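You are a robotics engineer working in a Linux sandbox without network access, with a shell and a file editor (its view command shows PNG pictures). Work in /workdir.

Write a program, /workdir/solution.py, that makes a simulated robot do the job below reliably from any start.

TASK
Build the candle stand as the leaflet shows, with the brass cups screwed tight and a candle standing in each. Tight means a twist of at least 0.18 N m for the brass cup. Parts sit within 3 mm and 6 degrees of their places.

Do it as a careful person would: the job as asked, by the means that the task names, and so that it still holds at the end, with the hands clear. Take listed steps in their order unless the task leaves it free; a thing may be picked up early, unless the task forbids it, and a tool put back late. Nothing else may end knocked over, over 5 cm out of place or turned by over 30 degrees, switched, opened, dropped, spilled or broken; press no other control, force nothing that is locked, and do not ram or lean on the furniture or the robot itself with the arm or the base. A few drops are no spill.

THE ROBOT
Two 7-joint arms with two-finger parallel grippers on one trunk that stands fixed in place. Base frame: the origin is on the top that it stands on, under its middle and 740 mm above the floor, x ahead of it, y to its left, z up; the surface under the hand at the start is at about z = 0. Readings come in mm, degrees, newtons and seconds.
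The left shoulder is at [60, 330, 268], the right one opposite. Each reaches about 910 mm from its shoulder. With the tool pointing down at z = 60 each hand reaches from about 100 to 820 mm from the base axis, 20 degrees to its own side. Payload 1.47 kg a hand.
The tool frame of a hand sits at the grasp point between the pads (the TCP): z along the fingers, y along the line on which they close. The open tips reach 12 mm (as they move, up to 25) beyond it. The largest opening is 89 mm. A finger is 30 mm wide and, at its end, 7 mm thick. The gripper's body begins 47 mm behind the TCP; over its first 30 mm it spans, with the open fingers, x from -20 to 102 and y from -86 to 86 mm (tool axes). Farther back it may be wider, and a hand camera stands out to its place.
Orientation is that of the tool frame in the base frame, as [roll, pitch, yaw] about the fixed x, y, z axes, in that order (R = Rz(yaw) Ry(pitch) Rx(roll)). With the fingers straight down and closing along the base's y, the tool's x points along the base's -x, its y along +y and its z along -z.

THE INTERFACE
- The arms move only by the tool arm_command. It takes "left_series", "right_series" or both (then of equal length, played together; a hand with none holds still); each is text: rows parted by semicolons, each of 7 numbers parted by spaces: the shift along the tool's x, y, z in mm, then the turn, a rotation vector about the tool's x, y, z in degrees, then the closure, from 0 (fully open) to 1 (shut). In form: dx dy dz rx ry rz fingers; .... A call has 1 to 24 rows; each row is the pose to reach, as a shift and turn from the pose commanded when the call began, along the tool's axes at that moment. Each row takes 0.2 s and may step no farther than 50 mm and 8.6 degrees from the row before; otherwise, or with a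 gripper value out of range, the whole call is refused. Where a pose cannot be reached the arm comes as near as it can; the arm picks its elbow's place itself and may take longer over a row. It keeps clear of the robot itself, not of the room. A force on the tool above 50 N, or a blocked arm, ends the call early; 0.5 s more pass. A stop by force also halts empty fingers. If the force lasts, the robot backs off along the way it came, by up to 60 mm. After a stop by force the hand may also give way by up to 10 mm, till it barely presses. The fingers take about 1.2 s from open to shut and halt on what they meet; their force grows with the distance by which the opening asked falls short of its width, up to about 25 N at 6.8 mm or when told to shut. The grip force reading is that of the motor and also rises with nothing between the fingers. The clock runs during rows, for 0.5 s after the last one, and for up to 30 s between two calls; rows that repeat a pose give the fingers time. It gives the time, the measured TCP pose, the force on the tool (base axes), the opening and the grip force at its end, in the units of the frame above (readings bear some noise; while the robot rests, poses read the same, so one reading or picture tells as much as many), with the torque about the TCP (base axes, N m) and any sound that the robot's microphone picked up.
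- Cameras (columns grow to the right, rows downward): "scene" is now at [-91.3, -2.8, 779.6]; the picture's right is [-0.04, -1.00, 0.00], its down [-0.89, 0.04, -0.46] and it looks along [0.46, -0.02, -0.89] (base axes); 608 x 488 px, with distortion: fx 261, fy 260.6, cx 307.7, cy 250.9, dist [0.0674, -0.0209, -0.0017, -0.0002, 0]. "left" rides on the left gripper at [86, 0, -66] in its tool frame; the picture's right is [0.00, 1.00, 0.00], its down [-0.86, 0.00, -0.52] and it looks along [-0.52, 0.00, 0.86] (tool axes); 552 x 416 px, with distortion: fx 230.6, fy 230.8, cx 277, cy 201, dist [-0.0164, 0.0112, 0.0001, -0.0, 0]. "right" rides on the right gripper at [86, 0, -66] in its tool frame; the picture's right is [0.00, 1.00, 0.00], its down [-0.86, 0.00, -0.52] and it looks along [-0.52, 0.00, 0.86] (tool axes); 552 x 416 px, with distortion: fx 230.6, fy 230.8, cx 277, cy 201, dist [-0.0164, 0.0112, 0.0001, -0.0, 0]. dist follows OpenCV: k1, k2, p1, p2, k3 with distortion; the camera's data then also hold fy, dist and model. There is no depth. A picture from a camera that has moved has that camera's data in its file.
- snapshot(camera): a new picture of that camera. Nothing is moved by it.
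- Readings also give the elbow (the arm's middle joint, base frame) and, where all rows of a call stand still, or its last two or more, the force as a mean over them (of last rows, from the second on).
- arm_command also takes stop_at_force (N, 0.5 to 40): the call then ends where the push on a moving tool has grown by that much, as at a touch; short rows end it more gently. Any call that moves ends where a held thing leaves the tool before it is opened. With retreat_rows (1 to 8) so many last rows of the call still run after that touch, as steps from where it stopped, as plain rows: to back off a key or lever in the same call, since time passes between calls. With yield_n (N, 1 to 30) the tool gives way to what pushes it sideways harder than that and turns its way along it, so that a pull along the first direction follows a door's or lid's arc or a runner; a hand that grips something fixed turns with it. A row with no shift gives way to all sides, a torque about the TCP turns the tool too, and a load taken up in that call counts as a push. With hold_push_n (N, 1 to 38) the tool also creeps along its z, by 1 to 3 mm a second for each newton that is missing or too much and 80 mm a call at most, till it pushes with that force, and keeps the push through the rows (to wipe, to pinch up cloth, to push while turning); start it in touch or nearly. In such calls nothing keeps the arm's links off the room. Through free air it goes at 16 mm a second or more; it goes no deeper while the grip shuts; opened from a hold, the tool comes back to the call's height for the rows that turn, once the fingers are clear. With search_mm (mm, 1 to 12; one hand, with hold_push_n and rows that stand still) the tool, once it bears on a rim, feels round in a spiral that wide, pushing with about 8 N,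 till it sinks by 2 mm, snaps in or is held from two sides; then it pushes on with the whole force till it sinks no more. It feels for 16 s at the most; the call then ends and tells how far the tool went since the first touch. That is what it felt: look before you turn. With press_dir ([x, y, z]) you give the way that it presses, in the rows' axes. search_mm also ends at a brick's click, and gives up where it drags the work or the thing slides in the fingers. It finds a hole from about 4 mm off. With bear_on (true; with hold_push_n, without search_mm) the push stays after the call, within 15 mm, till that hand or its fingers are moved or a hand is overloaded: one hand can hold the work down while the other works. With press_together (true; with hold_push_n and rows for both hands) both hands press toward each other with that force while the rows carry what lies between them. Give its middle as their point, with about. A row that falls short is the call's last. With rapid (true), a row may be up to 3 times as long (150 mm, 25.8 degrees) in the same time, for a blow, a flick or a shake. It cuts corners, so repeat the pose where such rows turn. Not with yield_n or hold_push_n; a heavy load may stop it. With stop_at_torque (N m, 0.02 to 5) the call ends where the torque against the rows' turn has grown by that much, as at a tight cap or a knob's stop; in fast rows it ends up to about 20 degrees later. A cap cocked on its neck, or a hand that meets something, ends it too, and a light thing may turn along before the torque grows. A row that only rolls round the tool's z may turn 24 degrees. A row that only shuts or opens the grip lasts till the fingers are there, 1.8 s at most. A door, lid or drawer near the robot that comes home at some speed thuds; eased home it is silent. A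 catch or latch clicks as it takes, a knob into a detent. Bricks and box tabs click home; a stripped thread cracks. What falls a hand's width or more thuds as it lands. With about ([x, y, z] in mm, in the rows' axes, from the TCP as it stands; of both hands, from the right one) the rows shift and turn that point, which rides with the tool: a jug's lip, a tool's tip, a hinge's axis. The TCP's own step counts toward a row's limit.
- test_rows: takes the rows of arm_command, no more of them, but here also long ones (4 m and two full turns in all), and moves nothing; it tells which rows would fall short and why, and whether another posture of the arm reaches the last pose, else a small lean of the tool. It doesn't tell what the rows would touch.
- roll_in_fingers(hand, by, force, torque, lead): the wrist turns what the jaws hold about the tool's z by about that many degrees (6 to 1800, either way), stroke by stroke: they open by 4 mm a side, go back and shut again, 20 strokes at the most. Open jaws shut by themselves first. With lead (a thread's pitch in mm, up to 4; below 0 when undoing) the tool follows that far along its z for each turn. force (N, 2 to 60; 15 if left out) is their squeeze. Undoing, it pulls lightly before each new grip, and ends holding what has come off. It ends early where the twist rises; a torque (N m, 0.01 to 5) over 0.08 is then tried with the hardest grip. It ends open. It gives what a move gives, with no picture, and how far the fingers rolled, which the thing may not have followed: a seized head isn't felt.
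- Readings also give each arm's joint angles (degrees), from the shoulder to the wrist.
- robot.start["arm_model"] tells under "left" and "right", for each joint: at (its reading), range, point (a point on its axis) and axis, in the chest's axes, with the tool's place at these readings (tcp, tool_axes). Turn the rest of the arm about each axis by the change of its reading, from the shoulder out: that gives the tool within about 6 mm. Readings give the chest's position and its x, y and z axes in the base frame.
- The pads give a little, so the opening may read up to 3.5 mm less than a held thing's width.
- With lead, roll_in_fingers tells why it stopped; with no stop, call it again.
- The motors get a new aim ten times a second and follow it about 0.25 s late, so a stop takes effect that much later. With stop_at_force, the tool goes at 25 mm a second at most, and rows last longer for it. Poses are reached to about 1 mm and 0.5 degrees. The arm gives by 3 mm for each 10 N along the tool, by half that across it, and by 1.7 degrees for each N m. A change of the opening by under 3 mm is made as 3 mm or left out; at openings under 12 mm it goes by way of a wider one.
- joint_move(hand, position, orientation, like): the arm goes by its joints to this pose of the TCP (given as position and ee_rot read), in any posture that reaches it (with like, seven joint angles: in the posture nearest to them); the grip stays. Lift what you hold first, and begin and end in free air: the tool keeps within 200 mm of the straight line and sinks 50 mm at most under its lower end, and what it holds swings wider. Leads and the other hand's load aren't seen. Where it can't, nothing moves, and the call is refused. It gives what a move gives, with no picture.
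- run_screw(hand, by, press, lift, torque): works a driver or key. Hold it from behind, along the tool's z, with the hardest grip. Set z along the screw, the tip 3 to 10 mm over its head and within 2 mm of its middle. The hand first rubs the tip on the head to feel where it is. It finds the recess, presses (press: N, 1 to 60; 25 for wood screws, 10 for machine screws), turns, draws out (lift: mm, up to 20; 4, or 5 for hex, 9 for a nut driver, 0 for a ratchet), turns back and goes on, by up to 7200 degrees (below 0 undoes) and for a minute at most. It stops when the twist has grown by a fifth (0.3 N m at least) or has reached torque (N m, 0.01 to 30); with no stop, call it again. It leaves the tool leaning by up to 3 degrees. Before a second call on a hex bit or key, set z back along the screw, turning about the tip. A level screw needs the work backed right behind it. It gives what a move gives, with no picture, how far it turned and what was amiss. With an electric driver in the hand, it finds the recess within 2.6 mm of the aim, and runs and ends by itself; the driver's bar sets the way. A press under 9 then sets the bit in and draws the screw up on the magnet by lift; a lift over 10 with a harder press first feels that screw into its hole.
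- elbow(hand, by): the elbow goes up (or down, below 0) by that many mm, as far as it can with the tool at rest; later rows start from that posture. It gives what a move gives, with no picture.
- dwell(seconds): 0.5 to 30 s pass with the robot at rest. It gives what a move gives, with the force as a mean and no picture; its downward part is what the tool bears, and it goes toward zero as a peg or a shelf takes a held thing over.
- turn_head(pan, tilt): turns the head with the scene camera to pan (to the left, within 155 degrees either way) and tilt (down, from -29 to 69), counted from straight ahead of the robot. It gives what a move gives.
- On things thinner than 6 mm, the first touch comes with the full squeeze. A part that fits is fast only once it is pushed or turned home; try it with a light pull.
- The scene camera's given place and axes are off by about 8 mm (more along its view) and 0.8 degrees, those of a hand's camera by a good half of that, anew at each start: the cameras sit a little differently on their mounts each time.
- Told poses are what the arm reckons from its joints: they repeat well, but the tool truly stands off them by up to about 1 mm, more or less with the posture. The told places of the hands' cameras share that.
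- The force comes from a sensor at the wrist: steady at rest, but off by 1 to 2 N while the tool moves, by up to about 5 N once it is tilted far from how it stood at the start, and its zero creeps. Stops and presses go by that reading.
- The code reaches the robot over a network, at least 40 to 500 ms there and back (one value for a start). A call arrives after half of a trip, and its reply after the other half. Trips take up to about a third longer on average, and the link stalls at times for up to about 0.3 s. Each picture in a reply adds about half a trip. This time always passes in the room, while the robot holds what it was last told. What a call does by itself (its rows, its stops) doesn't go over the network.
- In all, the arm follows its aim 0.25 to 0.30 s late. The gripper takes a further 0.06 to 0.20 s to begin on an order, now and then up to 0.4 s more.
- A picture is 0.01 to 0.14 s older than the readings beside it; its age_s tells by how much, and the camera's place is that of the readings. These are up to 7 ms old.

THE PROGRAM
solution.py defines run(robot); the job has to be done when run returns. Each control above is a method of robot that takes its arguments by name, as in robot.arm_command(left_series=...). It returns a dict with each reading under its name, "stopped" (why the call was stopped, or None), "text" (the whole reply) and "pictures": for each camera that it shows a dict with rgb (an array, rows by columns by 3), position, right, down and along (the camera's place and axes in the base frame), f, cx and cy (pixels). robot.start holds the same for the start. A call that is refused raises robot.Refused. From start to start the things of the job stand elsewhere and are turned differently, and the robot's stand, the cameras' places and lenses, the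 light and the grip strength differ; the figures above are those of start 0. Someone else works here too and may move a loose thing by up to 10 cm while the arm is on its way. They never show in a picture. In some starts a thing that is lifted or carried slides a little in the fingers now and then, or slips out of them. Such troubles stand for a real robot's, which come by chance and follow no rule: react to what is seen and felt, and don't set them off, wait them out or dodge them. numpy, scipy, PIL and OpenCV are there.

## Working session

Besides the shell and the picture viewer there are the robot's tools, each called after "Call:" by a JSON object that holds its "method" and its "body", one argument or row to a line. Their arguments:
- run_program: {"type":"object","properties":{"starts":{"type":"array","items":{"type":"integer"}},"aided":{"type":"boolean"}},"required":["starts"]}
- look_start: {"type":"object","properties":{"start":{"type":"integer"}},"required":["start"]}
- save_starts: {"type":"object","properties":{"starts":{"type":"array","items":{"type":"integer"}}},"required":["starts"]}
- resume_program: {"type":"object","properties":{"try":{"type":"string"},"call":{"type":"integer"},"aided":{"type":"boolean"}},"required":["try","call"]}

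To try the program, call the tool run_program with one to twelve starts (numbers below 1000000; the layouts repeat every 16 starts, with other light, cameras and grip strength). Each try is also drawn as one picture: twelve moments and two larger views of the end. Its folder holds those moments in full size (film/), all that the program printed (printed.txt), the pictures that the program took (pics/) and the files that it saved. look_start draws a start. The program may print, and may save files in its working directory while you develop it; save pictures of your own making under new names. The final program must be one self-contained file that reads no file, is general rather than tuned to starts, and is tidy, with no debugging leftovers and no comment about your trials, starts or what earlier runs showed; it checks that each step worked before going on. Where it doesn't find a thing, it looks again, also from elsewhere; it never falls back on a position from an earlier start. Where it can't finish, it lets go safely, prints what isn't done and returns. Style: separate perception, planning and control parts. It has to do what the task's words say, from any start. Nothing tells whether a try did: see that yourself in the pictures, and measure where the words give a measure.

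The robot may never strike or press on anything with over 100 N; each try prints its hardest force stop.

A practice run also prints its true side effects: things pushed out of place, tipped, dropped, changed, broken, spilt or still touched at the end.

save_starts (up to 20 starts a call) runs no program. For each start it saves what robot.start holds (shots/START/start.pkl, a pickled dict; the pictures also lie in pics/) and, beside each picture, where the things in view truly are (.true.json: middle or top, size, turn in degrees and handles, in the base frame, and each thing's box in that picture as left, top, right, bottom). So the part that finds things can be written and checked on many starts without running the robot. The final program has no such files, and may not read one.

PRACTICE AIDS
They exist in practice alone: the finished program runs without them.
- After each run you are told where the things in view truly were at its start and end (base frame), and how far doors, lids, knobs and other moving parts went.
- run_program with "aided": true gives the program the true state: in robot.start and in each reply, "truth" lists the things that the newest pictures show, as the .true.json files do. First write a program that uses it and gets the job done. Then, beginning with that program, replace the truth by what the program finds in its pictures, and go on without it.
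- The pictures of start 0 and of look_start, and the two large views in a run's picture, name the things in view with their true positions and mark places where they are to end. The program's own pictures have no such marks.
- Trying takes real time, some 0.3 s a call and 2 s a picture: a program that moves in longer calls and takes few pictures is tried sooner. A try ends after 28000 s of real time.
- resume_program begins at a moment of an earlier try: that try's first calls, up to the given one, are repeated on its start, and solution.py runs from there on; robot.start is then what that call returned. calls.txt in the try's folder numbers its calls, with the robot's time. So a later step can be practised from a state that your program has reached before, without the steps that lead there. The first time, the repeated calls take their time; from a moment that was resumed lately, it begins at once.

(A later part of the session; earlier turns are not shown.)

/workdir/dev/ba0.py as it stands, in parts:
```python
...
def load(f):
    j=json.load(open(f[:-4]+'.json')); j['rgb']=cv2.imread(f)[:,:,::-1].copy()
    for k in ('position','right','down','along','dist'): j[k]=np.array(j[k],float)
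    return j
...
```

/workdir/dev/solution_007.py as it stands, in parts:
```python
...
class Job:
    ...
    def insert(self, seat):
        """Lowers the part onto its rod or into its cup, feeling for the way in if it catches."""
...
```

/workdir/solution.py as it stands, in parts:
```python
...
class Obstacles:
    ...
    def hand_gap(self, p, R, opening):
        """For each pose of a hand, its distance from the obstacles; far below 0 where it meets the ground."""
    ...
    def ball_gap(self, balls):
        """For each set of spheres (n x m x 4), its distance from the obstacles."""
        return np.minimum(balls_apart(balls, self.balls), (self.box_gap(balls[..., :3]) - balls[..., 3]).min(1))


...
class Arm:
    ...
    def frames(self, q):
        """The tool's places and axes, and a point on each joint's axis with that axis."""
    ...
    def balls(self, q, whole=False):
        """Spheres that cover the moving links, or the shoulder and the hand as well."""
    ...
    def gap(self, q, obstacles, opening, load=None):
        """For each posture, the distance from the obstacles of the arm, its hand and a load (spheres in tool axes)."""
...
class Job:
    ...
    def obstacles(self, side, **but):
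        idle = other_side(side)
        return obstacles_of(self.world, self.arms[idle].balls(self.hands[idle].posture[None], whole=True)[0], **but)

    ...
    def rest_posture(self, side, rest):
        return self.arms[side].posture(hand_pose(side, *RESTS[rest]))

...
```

View /workdir/runs/026_start217/film.png

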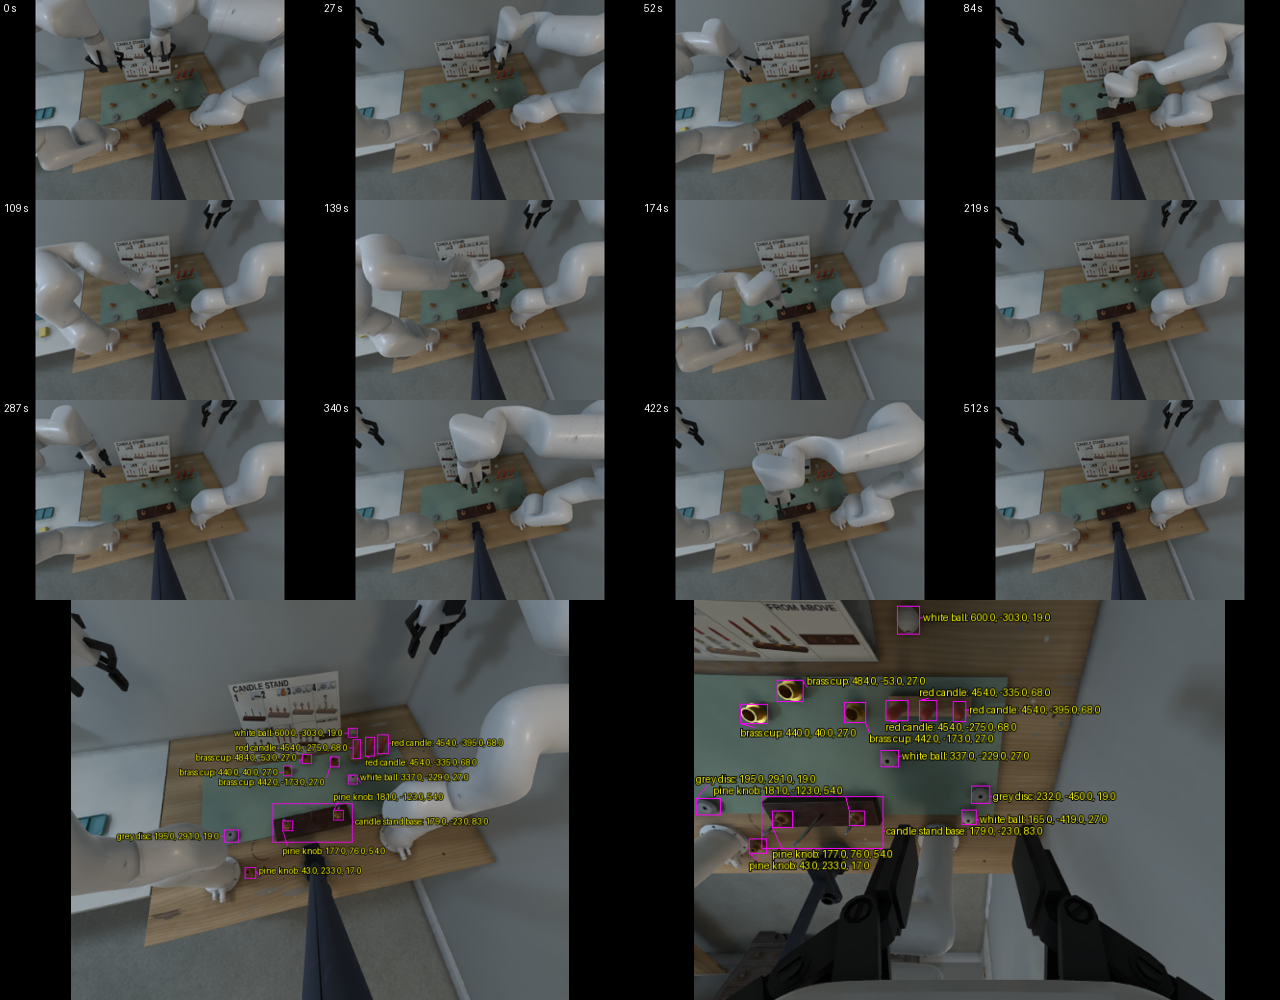

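View /workdir/runs/026_start218/film.png

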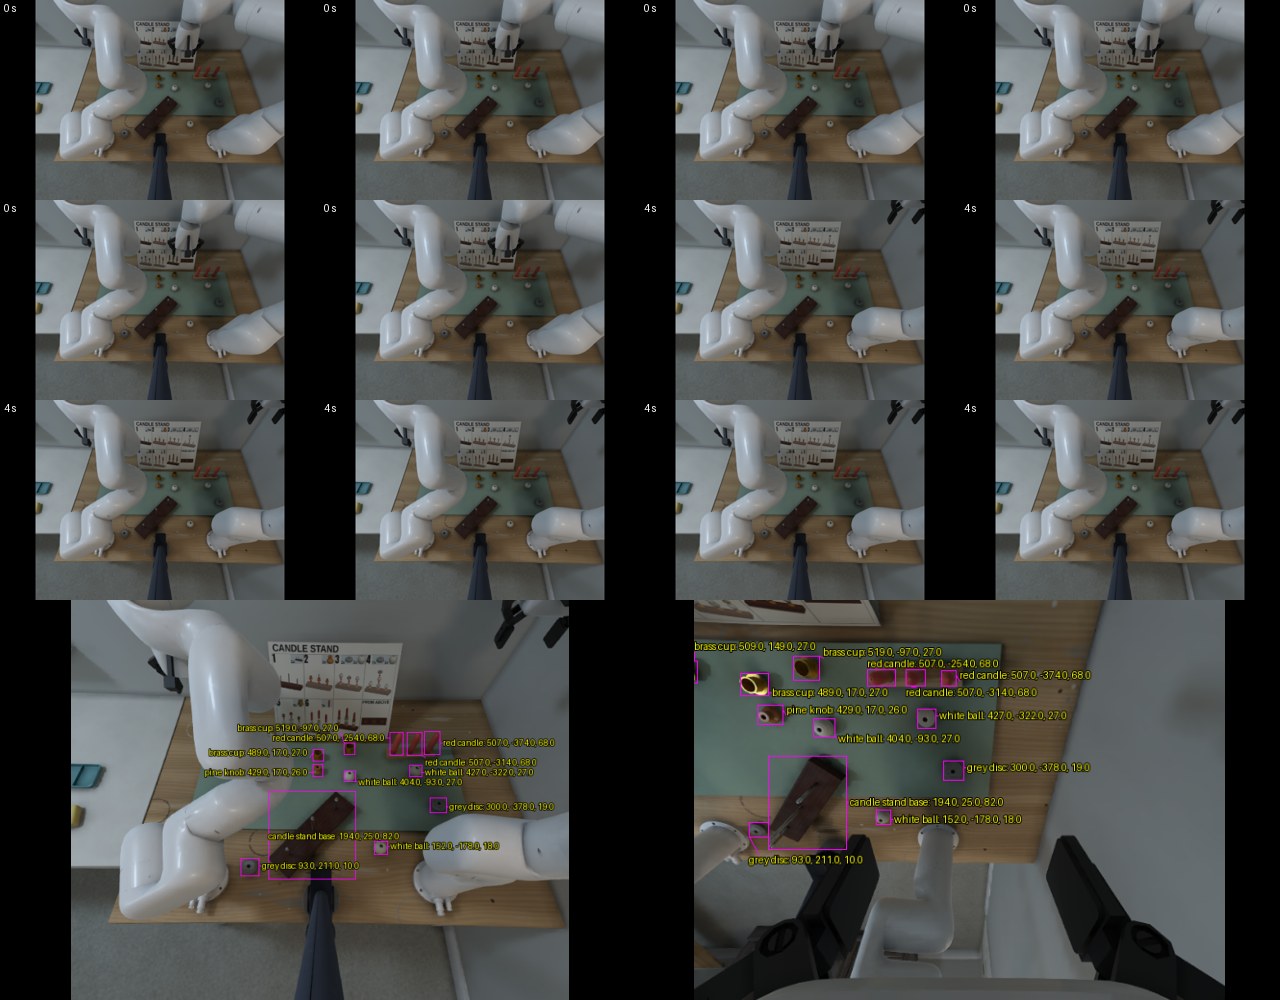

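```bash
cd /workdir && cp solution.py dev/final_026.py && cp -r src src_026 && cat runs/026_start218/calls.txt; sed -n '1072,1165p;1210,1335p' solution.py; sed -n '1720,1856p' solution.py
```

```text
1 3.6 s joint_move
# ======================================================================================

DOWN = np.diag([-1.0, 1.0, -1.0])   # the tool's axes with the fingers straight down
HAND_CAMERA = np.array([86.0, 0.0, -66.0])
FULL_OPENING = 88.7
APPROACH = 55.0     # length of the last, straight stretch toward a part
LOOK_GAP = 25.0     # how far over its rod a part is held for the last look
STROKE_STEP = 23.0  # roll of one row when screwing
MARGINS = (2.0, -3.0)   # least gap between the padded outlines of hand and obstacles: as a rule, and at a pinch


def other_side(side):
    return 'left' if side == 'right' else 'right'


def hand_pose(side, position, heading, lean=0.0):
    """A pose given for the right hand, mirrored for the left; its camera looks toward the heading."""
    mirror = 1 if side == 'right' else -1
    return Pose(np.array(position) * (1, mirror, 1), turn(Z * heading * mirror) @ turn(Y * -lean) @ DOWN)


LOOKOUTS = [((470, -70, 320), 180), ((330, -110, 290), 200, -12), ((470, -330, 320), 180),
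            ((400, -230, 300), 110), ((400, -230, 260), 50), ((400, -230, 260), -90)]
OTHER_LOOKOUTS = [((430, -200, 230), 150, -25), ((430, -200, 200), 180, 20), ((420, -30, 260), 90),
                  ((420, -380, 260), 215), ((330, -60, 260), 0), ((440, -350, 260), -20)]
RESTS = [((450, -400, 450), 180), ((340, -400, 300), 180), ((330, -420, 600), 180)]


def line_of_balls(a, b, radius):
    count = int(np.linalg.norm(np.subtract(b, a)) / min(radius, 36)) + 2
    return np.c_[np.linspace(a, b, count), np.full(count, radius)]


def part_balls(kind, pose):
    """Spheres (x, y, z, radius) that cover a part."""
    if kind == 'candle':
        heights_and_radii = [*((z, 12) for z in range(-46, 39, 12)), (48, 9.5), (60, 5)]
        return np.array([[*pose.apply(Z * z), radius] for z, radius in heights_and_radii])
    return np.array([[*pose.p, np.linalg.norm(SHAPES[kind].cloud, axis=1).max()]])


def rod_balls(stand, rod):
    foot = X * ROD_SPOTS[rod]
    return line_of_balls(stand.apply(foot), stand.apply(foot + Z * (ROD_LENGTHS[rod] - 4)), 6.0)


FOOT_BALLS = np.vstack([line_of_balls(Z * 0, Z * 290, 62), (7, 0, 65, 74), (-25, 0, 58, 69), (0, 0, 162, 66)])
BODY_BALLS = np.vstack([(0, 0, 5, 60), line_of_balls((0, 0, 40), (-10, 0, 110), 34),
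                        line_of_balls((-120, 0, 95), (50, 0, 95), 34), line_of_balls((-10, 0, 110), (-110, 0, 780), 38),
                        *(FOOT_BALLS + (*foot, 0) for foot in ARM_FEET.values())])


def box(xs, ys, zs, frame=Pose()):
    """A box that spans these ranges in a frame: its pose and its half sizes."""
    spans = np.array([xs, ys, zs], float)
    return frame @ Pose(spans.mean(1)), np.abs(spans[:, 1] - spans[:, 0]) / 2


def box_distance(local, half):
    beyond = np.abs(local) - half
    return np.linalg.norm(np.maximum(beyond, 0), axis=-1) + np.minimum(beyond.max(-1), 0)


def hand_boxes(opening):
    """The middles and half sizes of boxes that cover a hand, in tool axes."""
    tip, pad, knuckle = finger_tip(opening), opening / 2, 54 + 0.36 * opening
    boxes = [box((-24, 24), (-52, 52), (-80, -45)), box((-38, 38), (-45, 45), (-180, -80)),
             box((-57, -30), (-18, 18), (-117, -80)), box((72, 108), (-22, 22), (-96, -63)),
             box((36, 85), (-22, 22), (-125, -85))]
    for s in (-1, 1):
        boxes += [box((-15, 15), (s * pad, s * (pad + 7)), (tip - 10, tip)),
                  box((-15, 15), (s * pad, s * (pad + 13)), (tip - 38, tip - 10)),
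                  box((-12, 12), (s * (pad - 3), s * (pad + 30)), (tip - 55, tip - 38)),
                  box((-12, 12), (s * 20, s * knuckle), (-85, tip - 55))]
    return np.array([pose.p for pose, _ in boxes]), np.array([half for _, half in boxes])


def tip_points(opening):
    """Points along the edges of the finger tips, in tool axes."""
    pad = opening / 2
    return block(np.linspace(-15, 15, 5), (-pad - 7, -pad, pad, pad + 7), (finger_tip(opening),))


def ground_gap(board, points):
    """How far points lie over the ground, allowing for doubt about its edges."""
    return points[..., 2] - board.ground(points, -3)


def balls_apart(balls, others):
    """For each set of spheres (n x m x 4), its distance from some other spheres."""
    gaps = cdist(balls[..., :3].reshape(-1, 3), others[:, :3]) - others[:, 3]
    return (gaps.min(1).reshape(balls.shape[:2]) - balls[..., 3]).min(1)


    return Obstacles(np.vstack(things + [BODY_BALLS, idle_arm + (0, 0, 0, 15)]), idle_arm, boxes,
                     world.board or Board(Pose(), np.full(2, 2000.0)), max(tops + [160.0]))


class Arm:
    """The kinematics of one arm; its methods take many postures at once."""

    def __init__(self, side, start):
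        model = start['arm_model'][side]
        chest = Pose(start['chest position'], nearest_rotation(np.transpose(start['chest axes'])))
        self.side = side
        self.reference, self.limits = np.array(model['at']), np.array(model['range'])
        self.points = chest.apply(model['point'])
        self.axes = np.array([unit(chest.R @ axis) for axis in model['axis']])
        self.tool = chest @ Pose(model['tcp'], nearest_rotation(np.transpose(model['tool_axes'])))

    def frames(self, q):
        """The tool's places and axes, and a point on each joint's axis with that axis."""
        R, shift, points, axes = np.tile(np.eye(3), (len(q), 1, 1)), np.zeros((len(q), 3)), [], []
        for point, axis, angle in zip(self.points, self.axes, np.radians(q - self.reference).T[..., None, None]):
            points.append(R @ point + shift)
            axes.append(R @ axis)
            skew = np.cross(np.eye(3), axis)
            R = R @ (np.eye(3) + np.sin(angle) * skew + (1 - np.cos(angle)) * (skew @ skew))
            shift = points[-1] - R @ point
        return R @ self.tool.p + shift, R @ self.tool.R, np.stack(points, 1), np.stack(axes, 1)

    def follow(self, q, p, R, rounds=5, elbow_up=False):
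        """The postures that the least joint motion from q leads to at these poses, and which of them are valid."""
        for _ in range(rounds):
            at, facing, points, axes = self.frames(q)
            miss = np.c_[(p - at) / 300, Rotation.from_matrix(R @ facing.transpose(0, 2, 1)).as_rotvec(),
                         -np.radians(q[:, 2]) * elbow_up]
            swivel = np.tile(np.eye(7)[:, 2:3] * elbow_up, (len(q), 1, 1))
            gains = np.concatenate([np.cross(axes, at[:, None] - points) / 300, axes, swivel], 2)
            step = np.linalg.solve(gains @ gains.transpose(0, 2, 1) + 2e-4 * np.eye(7), gains @ miss[..., None])[..., 0]
            q = q + np.degrees(step * np.minimum(1, 0.6 / np.abs(step).max(1, keepdims=True).clip(1e-9)))
        if elbow_up:
            q[:, 6] = (q[:, 6] + 180) % 360 - 180
        spare = np.array([8, 6, 8, 5, 8, 8, 12])
        within = ((q > self.limits[:, 0] + spare) & (q < self.limits[:, 1] - spare)).all(1)
        return q, within & (np.abs(miss).max(1) < 4e-3) & (q[:, 3] > 36)

    def reach(self, p, R):
        """The postures with the elbow up that reach these poses, and which of them are valid."""
        wrist = p - 200 * R[:, :, 2] - self.points[0]
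        q = np.tile([0.0, 0, 0, 115, 0, 70, 0], (len(p), 1))
        q[:, 0] = np.degrees(np.arctan2(wrist[:, 1], wrist[:, 0])) * self.axes[0, 2]
        _, facing, _, axes = self.frames(q)
        q[:, 6] = (Rotation.from_matrix(R @ facing.transpose(0, 2, 1)).as_rotvec(degrees=True) * axes[:, 6]).sum(1)
        return self.follow(q, p, R, rounds=14, elbow_up=True)

    def posture(self, pose):
        q, valid = self.reach(pose.p[None], pose.R[None])
        return q[0] if valid[0] else None

    def pose(self, q):
        p, R, _, _ = self.frames(q[None])
        return Pose(p[0], R[0])

    def balls(self, q, whole=False):
        """Spheres that cover the moving links, or the shoulder and the hand as well."""
        p, R, points, axes = self.frames(q)
        shoulder, upper, elbow, wrist, flange = (points[:, k] for k in (1, 2, 3, 4, 6))
        corner = wrist - axes[:, 4] * ((wrist - elbow) * axes[:, 4]).sum(1, keepdims=True)
        spheres = [(shoulder + (upper - shoulder) * 0.75, 65), (upper, 65), (elbow, 72), (corner, 58), (wrist, 60)]
        spheres += [(corner + (wrist - corner) * k, 52) for k in (0.2, 0.4, 0.6, 0.8)]
        spheres += [(flange - R[:, :, 2] * k, 48) for k in (30, 70, 110)]
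        if whole:
            spheres += [(p + R @ (Z * -15), 60), (p + R @ (Z * -85), 80), (p + R @ (X - Z) * 85, 40), (shoulder, 65)]
        return np.stack([np.c_[centre, np.full(len(q), radius)] for centre, radius in spheres], 1)

    def gap(self, q, obstacles, opening, load=None):
        """For each posture, the distance from the obstacles of the arm, its hand and a load (spheres in tool axes)."""
        p, R, _, _ = self.frames(q)
        gap = np.minimum(obstacles.hand_gap(p, R, opening), obstacles.ball_gap(self.balls(q)))
        if load is None:
            return gap
        carried = np.dstack([p[:, None] + load[:, :3] @ R.transpose(0, 2, 1), np.tile(load[:, 3], (len(q), 1))])
        return np.minimum(gap, obstacles.ball_gap(carried))


def waypoints(arm, first, last, top):
    """Postures with the fingers down, round about the way between two places."""
    home = np.array([380, 0.4 * arm.points[0, 1], max(first[2], last[2], top + 110)])
    places = [place + shift for place in (first, last, (first + last) / 2, (first + home) / 2, (last + home) / 2, home)
              for shift in (0 * Z, 80 * Z, 160 * Z, 70 * X, -70 * X, 70 * Y, -70 * Y)]
    turns = [turn(Z * heading) @ DOWN for heading in range(0, 360, 40)]
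    q, valid = arm.reach(np.repeat(places, len(turns), 0), np.tile(turns, (len(places), 1, 1)))
    return q[valid]


def route(arm, start, goal, obstacles, opening, load=None, barred=()):
    """Postures, ending with the goal, between which the arm can swing freely; or None."""
    def free(a, b):
        if any(np.abs(a - x).max() < 5 and np.abs(b - y).max() < 5 for x, y in barred):
            return False
        q = np.linspace(a, b, int(np.abs(b - a).max() / 3) + 3)
        path, gap = arm.frames(q)[0], arm.gap(q, obstacles, opening, load)
        wide = np.linalg.norm(np.cross(path - path[0], unit(path[-1] - path[0])), axis=1).max() > 160
        sinks = path[:, 2].min() < min(path[0, 2], path[-1, 2]) - 35
        return not wide and not sinks and gap.min() > min(12, gap[0] - 2, gap[-1] - 2)

    if free(start, goal):
        return [goal]
    vias = waypoints(arm, arm.pose(start).p, arm.pose(goal).p, obstacles.top)
    postures = np.vstack([start, goal, vias[arm.gap(vias, obstacles, opening, load) > 12]])
    costs = 120 + cdist(postures, postures, 'minkowski', p=2, w=(4, 4, 2, 2, 1, 1, 0.3)) ** 1.15
    tried = np.zeros(costs.shape, bool)
    for _ in range(600):
        lengths, following = dijkstra(costs, indices=1, return_predecessors=True)
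        if np.isinf(lengths[0]):
            break
        way = [0]
        while way[-1] != 1:
            way.append(following[way[-1]])
        for i, j in itertools.pairwise(way):
            if not tried[i, j] and not free(postures[i], postures[j]):
                costs[i, j] = costs[j, i] = np.inf
                break
            tried[i, j] = True
        else:
            return list(postures[way[1:]])
    return None


# Control
# ======================================================================================

class Setback(Exception):
    """A step did not work out, so the job has to look again."""

    def __init__(self, reason, survey=False):
        super().__init__(reason)
        self.survey = survey


class Refusal(Setback):
    """The robot would not make a move."""


class Link:
    """The robot and its latest readings."""

    def __init__(self, robot):
        self.robot, self.readings = robot, robot.start

    def call(self, control, **arguments):
        """Runs a control; returns why it was stopped, or None."""
        try:
            self.readings = getattr(self.robot, control)(**arguments)
        except self.robot.Refused as refusal:
            raise Refusal(f'a move was refused ({refusal})') from refusal
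        return self.readings['stopped']


class Hand:
    """The moves of one hand. Its aim is the pose last commanded, from which the rows of a call count."""

    def __init__(self, link, side):
        self.link, self.side = link, side
        self.aim, self.closure = self.pose, 0.0

    def reading(self, name):
        return np.array(self.link.readings[f'{self.side}_{name}'], float)

    @property
    def pose(self):
        facing = Rotation.from_euler('xyz', self.reading('ee_rot'), degrees=True)
        return Pose(self.reading('position'), facing.as_matrix())

    @property
    def posture(self):
        return self.reading('joint angles')

    @property
    def opening(self):
        return float(self.reading('width'))

    def snapshot(self):
        reply = self.link.robot.snapshot(camera=self.side)
        return Shot(reply['pictures'][self.side], self.pose, self.opening)

    def row_to(self, goal):
        return np.r_[self.aim.local(goal.p), turn_vector(self.aim.R.T @ goal.R)]

    def series(self, rows):
        text = '; '.join(' '.join(f'{value:.3f}' for value in (*row, self.closure)) for row in rows)
        return {f'{self.side}_series': text}

    def run(self, rows, **options):
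        """Plays some rows; returns why they were stopped, or None."""
        stopped = self.link.call('arm_command', **self.series(rows), **options)
        self.aim = self.aim @ Pose().nudged(rows[-1])
        if stopped or 'yield_n' in options or np.linalg.norm(self.aim.p - self.pose.p) > 8:
            self.aim = self.pose
        return stopped

    def can_reach(self, poses):
        reply = self.link.robot.test_rows(**self.series([self.row_to(pose) for pose in poses]))
        return f'{self.side} hand would fall short' not in reply

    def glide(self, goal, step=28.0, **options):
        """Goes straight toward a goal; returns why it was stopped, or None."""
        whole = self.row_to(goal)
        count = int(max(np.linalg.norm(whole[:3]) / step, np.linalg.norm(whole[3:]) / 7)) + 1
        for left in range(count, 0, -24):
            row = self.row_to(goal) / left
            stopped = self.run([row * k for k in range(1, min(left, 24) + 1)], **options)
            if stopped:
                return stopped
        return None

    def move(self, goal, **options):
        """Goes straight to a goal that nothing should keep it from."""
        stopped = self.glide(goal, **options)
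        if stopped or np.linalg.norm(self.pose.p - goal.p) > 4:
            raise Setback(f'the {self.side} hand did not get through ({stopped})')

    def swing(self, pose, posture):
        """Goes to a pose by the joints."""
        angles = Rotation.from_matrix(pose.R).as_euler('xyz', degrees=True)
        stopped = self.link.call('joint_move', hand=self.side, position=pose.p.tolist(), orientation=angles.tolist(),
                                 like=posture.tolist())
        self.aim = pose
        if stopped or np.linalg.norm(self.pose.p - pose.p) > 6:
            self.aim = self.pose
            raise Setback(f'the {self.side} arm did not get through ({stopped})')

    def open_to(self, opening):
        self.closure = float(np.clip(1 - opening / FULL_OPENING, 0, 1))
        self.run([np.zeros(6)])

    def shut(self):
        self.open_to(0.0)

    def stir(self, down, radius, rows):
        """Presses lightly down while the tool spirals out and back, so that a hole near by can take the part."""
        across, steps = swing(Z, -down), np.arange(1, rows + 1)
        reach = radius * np.minimum(1, steps / 3) * (steps < rows)
        shifts = np.c_[reach * np.cos(steps * np.pi / 4), reach * np.sin(steps * np.pi / 4), 0 * steps] @ across.T
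        self.run(np.c_[shifts @ self.aim.R, np.zeros((rows, 3))], hold_push_n=3, yield_n=2,
                 press_dir=(down @ self.aim.R).tolist())

    def roll(self, angle, sink, **options):
        """Rolls about the tool's z and goes along it; returns how far it rolled and why it was stopped, or None."""
        before, count = self.aim, int(np.ceil(max(1, abs(angle) / STROKE_STEP, min(abs(angle) / 8, abs(sink) * 4))))
        stopped = self.run(np.outer(np.arange(1, count + 1) / count, (0, 0, sink, 0, 0, angle)), **options)
        if stopped:
            angle = np.sign(angle) * ((np.sign(angle) * turn_vector(before.R.T @ self.aim.R)[2] + 30) % 360 - 30)
        return angle, stopped

    def twist(self):
        """The torque with which the hand turns something about the tool's z."""
        return -float(self.reading('torque') @ self.aim.axis)


# ======================================================================================
# The job
# ======================================================================================

TIGHT = 0.24    # N m, the least twist that is taken as tight; the task asks for 0.18
FIRM = 0.30     # N m, the twist that is aimed for
```

Call:
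{"method": "save_starts", "body": {
  "starts": [217,218]
}}

```text
shots/217: start.pkl, pics/000_scene.true.json, pics/000_right.true.json, pics/000_left.true.json
shots/218: start.pkl, pics/000_scene.true.json, pics/000_right.true.json, pics/000_left.true.json
```

```bash
cd /workdir && cat > dev/y3.py <<'EOF'
import sys,glob,pickle,numpy as np
sys.path.insert(0,'/workdir')
from solution import *
np.set_printoptions(precision=0,suppress=True,linewidth=200)
for f in sorted(glob.glob('/workdir/shots/*/start.pkl'),key=lambda f:int(f.split('/')[-2])):
    s=pickle.load(open(f,'rb'))
    print(f.split('/')[-2],*['%s p%s q%s e%s'%(k[0],np.array(s[k+'_position']),np.array(s[k+'_joint angles']),np.array(s[k+'_elbow'])) for k in ('left','right')])
s=pickle.load(open('/workdir/shots/218/start.pkl','rb'))
print(s['left_ee_rot'],s['arm_model']['left']['range'])
class R: start=s
job=Job(R); arm=job.arms['left']; q=job.hands['left'].posture; ob=job.obstacles('left')
goal=job.rest_posture('left',0); print(goal)
qs=np.linspace(q,goal,21); p,Rr,_,_=arm.frames(qs)
print(np.c_[p,arm.gap(qs,ob,88.7),ob.hand_gap(p,Rr,88.7),ob.ball_gap(arm.balls(qs)),arm.balls(qs)[:,2,:3]])
EOF
python3 dev/y3.py
```

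```text
0 l p[267. 672. 334.] q[-95. -18.  30. 115.   9.  81. 113.] e[ 90. 285. 561.] r p[462. -23. 294.] q[  29.    5.    9.  100.   -1.   75. -142.] e[ 125. -285.  555.]
1 l p[413. 333. 360.] q[  77.  -48.  -48.  116.  -34.   99. -146.] e[ 56. 526. 492.] r p[386. -67. 319.] q[  37.  -12.    2.  114.    0.   77. -141.] e[  52. -334.  566.]
2 l p[381.  93. 338.] q[  45.  -16.   -7.  115.   -2.   80. -142.] e[ 44. 355. 564.] r p[ 342. -191.  366.] q[  60.  -35.  -23.  123.  -13.   90. -139.] e[  14. -451.  536.]
3 l p[440. 143. 284.] q[  40.  -11.  -13.  119.   -2.   72. -152.] e[ 64. 342. 565.] r p[ 373. -120.  335.] q[  62.  -22.  -23.  119.   -8.   81. -138.] e[  48. -396.  558.]
4 l p[456.  78. 275.] q[  27.   -2.    6.  111.    0.   71. -148.] e[ 97. 305. 562.] r p[ 411. -300.  366.] q[  79.  -45.  -47.  115.  -31.   98. -143.] e[  62. -514.  502.]
5 l p[419. 196. 269.] q[  38.  -19.  -16.  128.   -5.   70. -155.] e[ 33. 369. 562.] r p[ 442. -139.  292.] q[  83.  -17.  -50.  117.  -13.   74. -142.] e[  94. -386.  558.]
6 l p[451. 286. 264.] q[  66.  -27.  -50.  127.  -21.   72. -155.] e[ 54. 440. 545.] r p[ 450. -107.  272.] q[  29.   -5.    1.  116.    0.   70. -150.] e[  82. -317.  565.]
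7 l p[433. 473. 256.] q[-46. -16.  23. 127.   7.  68. 153.] e[ 52. 292. 563.] r p[462.  18. 310.] q[  32.   11.    9.   91.   -2.   79. -138.] e[ 144. -266.  547.]
8 l p[381.  90. 303.] q[  37.  -15.   -0.  120.   -0.   75. -143.] e[ 39. 346. 565.] r p[ 358. -158.  353.] q[  64.  -29.  -25.  121.  -12.   86. -137.] e[  36. -432.  547.]
9 l p[463. 242. 320.] q[  69.  -21.  -48.  115.  -16.   80. -154.] e[ 71. 410. 555.] r p[ 444. -132.  274.] q[  54.  -10.  -25.  119.   -4.   70. -149.] e[  76. -345.  565.]
10 l p[383. 260. 332.] q[  75.  -44.  -42.  125.  -28.   91. -138.] e[ 48. 511. 504.] r p[384. -76. 330.] q[  43.  -13.   -4.  114.   -1.   79. -141.] e[  51. -343.  565.]
11 l p[380.  90. 322.] q[  46.  -16.   -8.  117.   -2.   78. -141.] e[ 46. 355. 564.] r p[ 420. -193.  285.] q[  66.  -24.  -38.  125.  -15.   74. -146.] e[  57. -417.  553.]
12 l p[407. 390. 340.] q[-33. -26.  18. 122.   8.  83. 162.] e[ -2. 270. 553.] r p[ 450. -107.  268.] q[  29.   -5.    1.  116.    0.   69. -150.] e[  82. -317.  565.]
13 l p[370. 130. 336.] q[  61.  -23.  -23.  120.   -9.   82. -138.] e[ 43. 402. 556.] r p[ 358. -158.  324.] q[  60.  -29.  -24.  126.  -11.   81. -139.] e[  29. -428.  547.]
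14 l p[398. 236. 365.] q[  84.  -42.  -45.  116.  -28.   95. -135.] e[ 81. 500. 512.] r p[380. -91. 337.] q[  46.  -16.   -8.  115.   -2.   80. -142.] e[  45. -355.  564.]
15 l p[448. 296. 353.] q[  63.  -27.  -45.  113.  -18.   87. -158.] e[ 48. 434. 547.] r p[ 368. -132.  332.] q[  62.  -24.  -23.  121.   -9.   81. -138.] e[  42. -406.  555.]
217 l p[351. 172. 354.] q[  62.  -32.  -24.  122.  -13.   87. -138.] e[ 26. 441. 542.] r p[ 379. -100.  338.] q[  48.  -17.  -10.  116.   -3.   81. -141.] e[  43. -363.  563.]
218 l p[521. 342. 272.] q[  72.   62. -111.  108.   56.   99.  136.] e[183. 107. 423.] r p[ 449. -114.  283.] q[  36.   -6.   -6.  115.   -1.   72. -150.] e[  78. -324.  565.]
[-180.0, -0.1, 179.8] [[-175.0, 175.0], [-116.0, 118.0], [-175.0, 175.0], [-3.0, 181.0], [-175.0, 175.0], [-95.0, 178.0], [-175.0, 175.0]]
[-10. -11.  -0.  92.   0.  99. -10.]
[[521. 342. 272.  83. 132.  83. 183. 107. 422.]
 [515. 359. 247.  82. 126.  82. 197. 124. 434.]
 [508. 371. 226.  81. 124.  81. 209. 142. 445.]
 [500. 379. 208.  80. 119.  80. 218. 161. 456.]
 [493. 384. 195.  79. 114.  79. 225. 181. 466.]
 [487. 386. 186.  78. 110.  78. 229. 200. 476.]
 [483. 387. 181.  77. 108.  77. 231. 219. 485.]
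 [479. 387. 181.  76. 107.  76. 230. 238. 495.]
 [477. 386. 184.  75. 108.  75. 227. 256. 503.]
 [476. 385. 192.  74. 110.  74. 221. 273. 512.]
 [477. 384. 202.  73. 114.  73. 213. 288. 520.]
 [477. 384. 217.  73. 119.  73. 203. 303. 528.]
 [478. 385. 234.  72. 115.  72. 191. 315. 535.]
 [479. 386. 255.  72. 114.  72. 177. 325. 542.]
 [479. 389. 278.  71. 117.  71. 162. 333. 548.]
 [478. 392. 303.  71. 119.  71. 145. 339. 553.]
 [476. 395. 330.  71. 115.  71. 128. 342. 558.]
 [472. 398. 359.  71. 116.  71. 110. 343. 561.]
 [466. 400. 388.  71. 123.  71.  91. 341. 564.]
 [459. 401. 419.  71. 135.  71.  73. 336. 565.]
 [450. 400. 450.  71. 152.  71.  55. 329. 566.]]
```

```bash
cd /workdir && sed -n '1,80p' dev/eng.py; sed -n '1,60p' dev/eng2.py; sed -n 1,40p dev/data.py; head -50 dev/p4.py; cat dev/x_self.py; ls runs/026_start217/pics | grep png | tr '\n' ' '
```

```text
import sys,glob,re,collections,numpy as np
st=collections.defaultdict(list)
for f in sorted(g for a in sys.argv[1:] for g in glob.glob('/workdir/runs/%s_start*/log.txt'%a)):
    kind=None; c=0; tries=0
    for l in open(f):
        w=l.split()
        if len(w)<2: continue
        if w[1]=='FETCH': kind=w[2]; c=0; tries=0
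        if w[1]=='caught': c+=1
        if w[1]=='engage':
            st[kind].append((c, float(w[2])>=3.5)); c=0
for k,v in st.items():
    n=collections.Counter(('%d'%c if ok else 'fail') for c,ok in v); print(k,len(v),dict(n))
import sys,glob,re,collections
rows=collections.defaultdict(list)
for f in sorted(g for a in sys.argv[2:] for g in glob.glob('/workdir/runs/%s_start*/log.txt'%a)):
    kind=None; c=[]; dz=0
    for l in open(f):
        w=l.split()
        if len(w)<2: continue
        if w[1]=='FETCH': kind=w[2]; c=[]; dz=0
        if w[1]=='held':
            v=[float(x) for x in re.findall(r'\[([^\]]*)\]',l)[1].split()]; dz+=v[2]
        if w[1]=='caught': c.append(w[3])
        if w[1]=='engage':
            if kind==sys.argv[1] and (c or float(w[2])<4.2): print(f.split('/')[-2],w[0],'dz %.1f'%dz,c,'->',w[2])
            elif kind==sys.argv[1]: rows[kind].append(float(w[2]))
            c=[]
import numpy as np
for k,v in rows.items(): print(k,len(v),np.percentile(v,[0,5,50,95,100]))
import sys, glob, json, pickle, time, numpy as np, cv2, os
np.set_printoptions(precision=2,suppress=True,linewidth=220)
def source(parts=None):
    fs=sorted(glob.glob('/workdir/src/*.py'))
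    return ''.join(open(f).read() for f in fs if parts is None or os.path.basename(f)[0] in parts)
def loadpic(f):
    j=json.load(open(f[:-4]+'.json')); j['rgb']=cv2.imread(f)[:,:,::-1].copy(); return j
KIND={'pine knob':'knob','white ball':'ball','grey disc':'disc','brass cup':'cup','red candle':'candle','candle stand base':'stand'}
S6=(0,1,2,3,5,7,8,9,11,12,13,15)
def run6(s):
    L=pickle.load(open(f'/workdir/runs/006_start{s}/log.pkl','rb'))
    fs=sorted(glob.glob(f'/workdir/runs/006_start{s}/pics/*.png'))[3:]
    out=[]; truth={}
    for e,f in zip(L,fs):
        pic=dict(e[1]); pic['rgb']=cv2.imread(f)[:,:,::-1].copy()
        out.append(dict(cam=e[0],pic=pic,tcp=e[3:5] if len(e)>3 else None,w=e[5] if len(e)>3 else None))
        for t in e[2]:
            if t['name'] in KIND: truth[(t['name'],tuple(t['centre']))]=dict(t,kind=KIND[t['name']])
    return out,list(truth.values())
# map of where a part has no plan
from p1 import *
kind,tilt=sys.argv[1],float(sys.argv[2])
w,arms,st=true_world(4); w.loose=[p for p in w.loose if p.kind=='candle']
restq={(h,k):arms[h].posture(hand_pose(h,*RESTS[k])) for h in arms for k in range(len(RESTS))}
idle=lambda h,k: arms[other_side(h)].balls(restq[other_side(h),k][None],True)[0]
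seat=[s for s in w.seats if s.kind==kind][0]; rng=np.random.default_rng(0); t0=time.time(); worst=0
print(kind,tilt,w.stand.p.round(),w.room)
ys=np.arange(-600,561,60)
for x in list(range(720,300,-105))+list(range(240,-90,-60)):
    line=''
    for y in ys:
        R=turn(Z*rng.uniform(0,360))@turn(Y*tilt); part=Sighting(kind,w.ground.resting(SHAPES[kind],np.array([x,y,0.]),R),0.9)
        ob=obstacles_of(w,idle('left',0))
        if min(np.linalg.norm(part.pose.p[:2]-f[:2]) for f in [*ARM_FEET.values(),0*Z])<85 or not w.open_ground(np.array([x,y])) or ob.ball_gap(part_balls(kind,part.pose)[None])[0]<-15: line+='  #'; continue
        t1=time.time()
        P=[p for p in [plan_fetch(arms[h],w,part,seat,idle(h,0),0,restq[h,0],[]) for h in arms] if p]
        worst=max(worst,time.time()-t1)
        f=min(P,key=lambda f:f.cost) if P else None
        line+=' --' if not f else '%2d%s'%(min(f.cost,99),'R' if f.grasp.rough else ' ')
    print('%4d'%x,line)
print('%.0fs worst %.1f'%(time.time()-t0,worst))


def run(robot):
    job = Job(robot); log_begin(job); _L['until'] = 1e9
    rng = np.random.default_rng(int(abs(robot.start['pictures']['scene']['rgb'].astype(int).sum()) % 100000))
    out = []
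    job.rest('left'); job.rest('right')
    def goal_at(xy, z, heading, lean): return Pose([*xy, z], turn(Z * heading) @ turn(Y * lean) @ DOWN)
    for side in ('right', 'left'):
        arm, hand = job.arms[side], job.hands[side]; hand.open_to(58); done = 0
        while done < 22:
            centre = [ARM_FEET[side], ARM_FEET[side], np.zeros(3), ARM_FEET[other_side(side)]][rng.integers(4)]
            a = rng.uniform(-np.pi, np.pi); xy = centre[:2] + rng.uniform(80, 220) * np.array([np.cos(a), np.sin(a)])
            if xy[0] < -60 or abs(xy[1]) > 480: continue
            heading, lean = rng.uniform(0, 360), rng.uniform(-50, 50) * (rng.random() < 0.7)
            ob = job.obstacles(side); g = goal_at(xy, 32, heading, lean)
            dive, = plan_dives(arm, [g], way_in(g), ob, 58, 45, hand.posture, margin=-5)
            if not dive or arm.gap(dive.posture[None], ob, 58)[0] < 2: continue
            try: ok = job.travel(side, dive.hover, dive.posture)
            except Setback as e: ok = False
            out.append(dict(kind='hover', side=side, ok=ok, q=dive.posture, now=hand.posture))
            done += 0.4
            if not ok: continue
            done += 0.6; tests = 0
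            for k in range(60):
                g2 = g if k == 0 else goal_at(xy + rng.uniform(-45, 45, 2), 32, heading + rng.uniform(-35, 35), np.clip(lean + rng.uniform(-15, 15), -55, 55))
                d, = plan_dives(arm, [g2], way_in(g2), ob, 58, 45, hand.posture, margin=-8)
                if not d or abs(d.posture[6] - hand.posture[6]) > 90: continue
                poses = [Pose(d.hover.p + (d.near.p - d.hover.p) * t, g2.R) for t in np.linspace(0, 1, 11)] + [Pose(d.near.p + (g2.p - d.near.p) * t, g2.R) for t in (0.25, 0.5, 0.75, 1)]
                reply = robot.test_rows(**hand.series([hand.row_to(p) for p in poses]))
                out.append(dict(kind='test', side=side, q=hand.posture, poses=[(p.p, p.R) for p in poses], text=reply['text'][:300]))
                tests += 1
                if tests > 7: break
            _pickle.dump((robot.start['arm_model'], robot.start['chest position'], robot.start['chest axes'], out), open('self.pkl', 'wb'))
        job.rest(side)
    print(len(out))
000_left.png 000_right.png 000_scene.png 004_right.png 006_right.png 009_right.png 011_right.png 014_right.png 017_right.png 021_left.png 023_left.png 026_left.png 028_left.png 031_left.png 034_left.png 040_right.png 052_right.png 058_left.png 061_left.png 070_left.png 072_left.png 076_left.png 081_left.png 087_left.png 089_left.png 098_left.png 100_left.png 104_left.png 108_left.png 115_left.png 118_left.png 120_left.png 126_right.png 128_right.png 130_right.png 133_right.png 135_right.png 137_right.png 141_left.png 143_left.png 145_left.png 148_left.png 150_left.png 152_left.png 166_left.png 168_left.png 170_left.png 173_left.png 175_left.png 177_left.png 180_right.png 183_right.png 185_right.png 187_right.png 189_right.png 191_right.png 206_left.png 208_left.png 210_left.png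 212_left.png 214_left.png 217_left.png 220_right.png 222_right.png 224_right.png 226_right.png 228_right.png 231_right.png 244_left.png 246_left.png 248_left.png 251_left.png 253_left.png 255_left.png 258_right.png 260_right.png 262_right.png 265_right.png 267_right.png 269_right.png 
```

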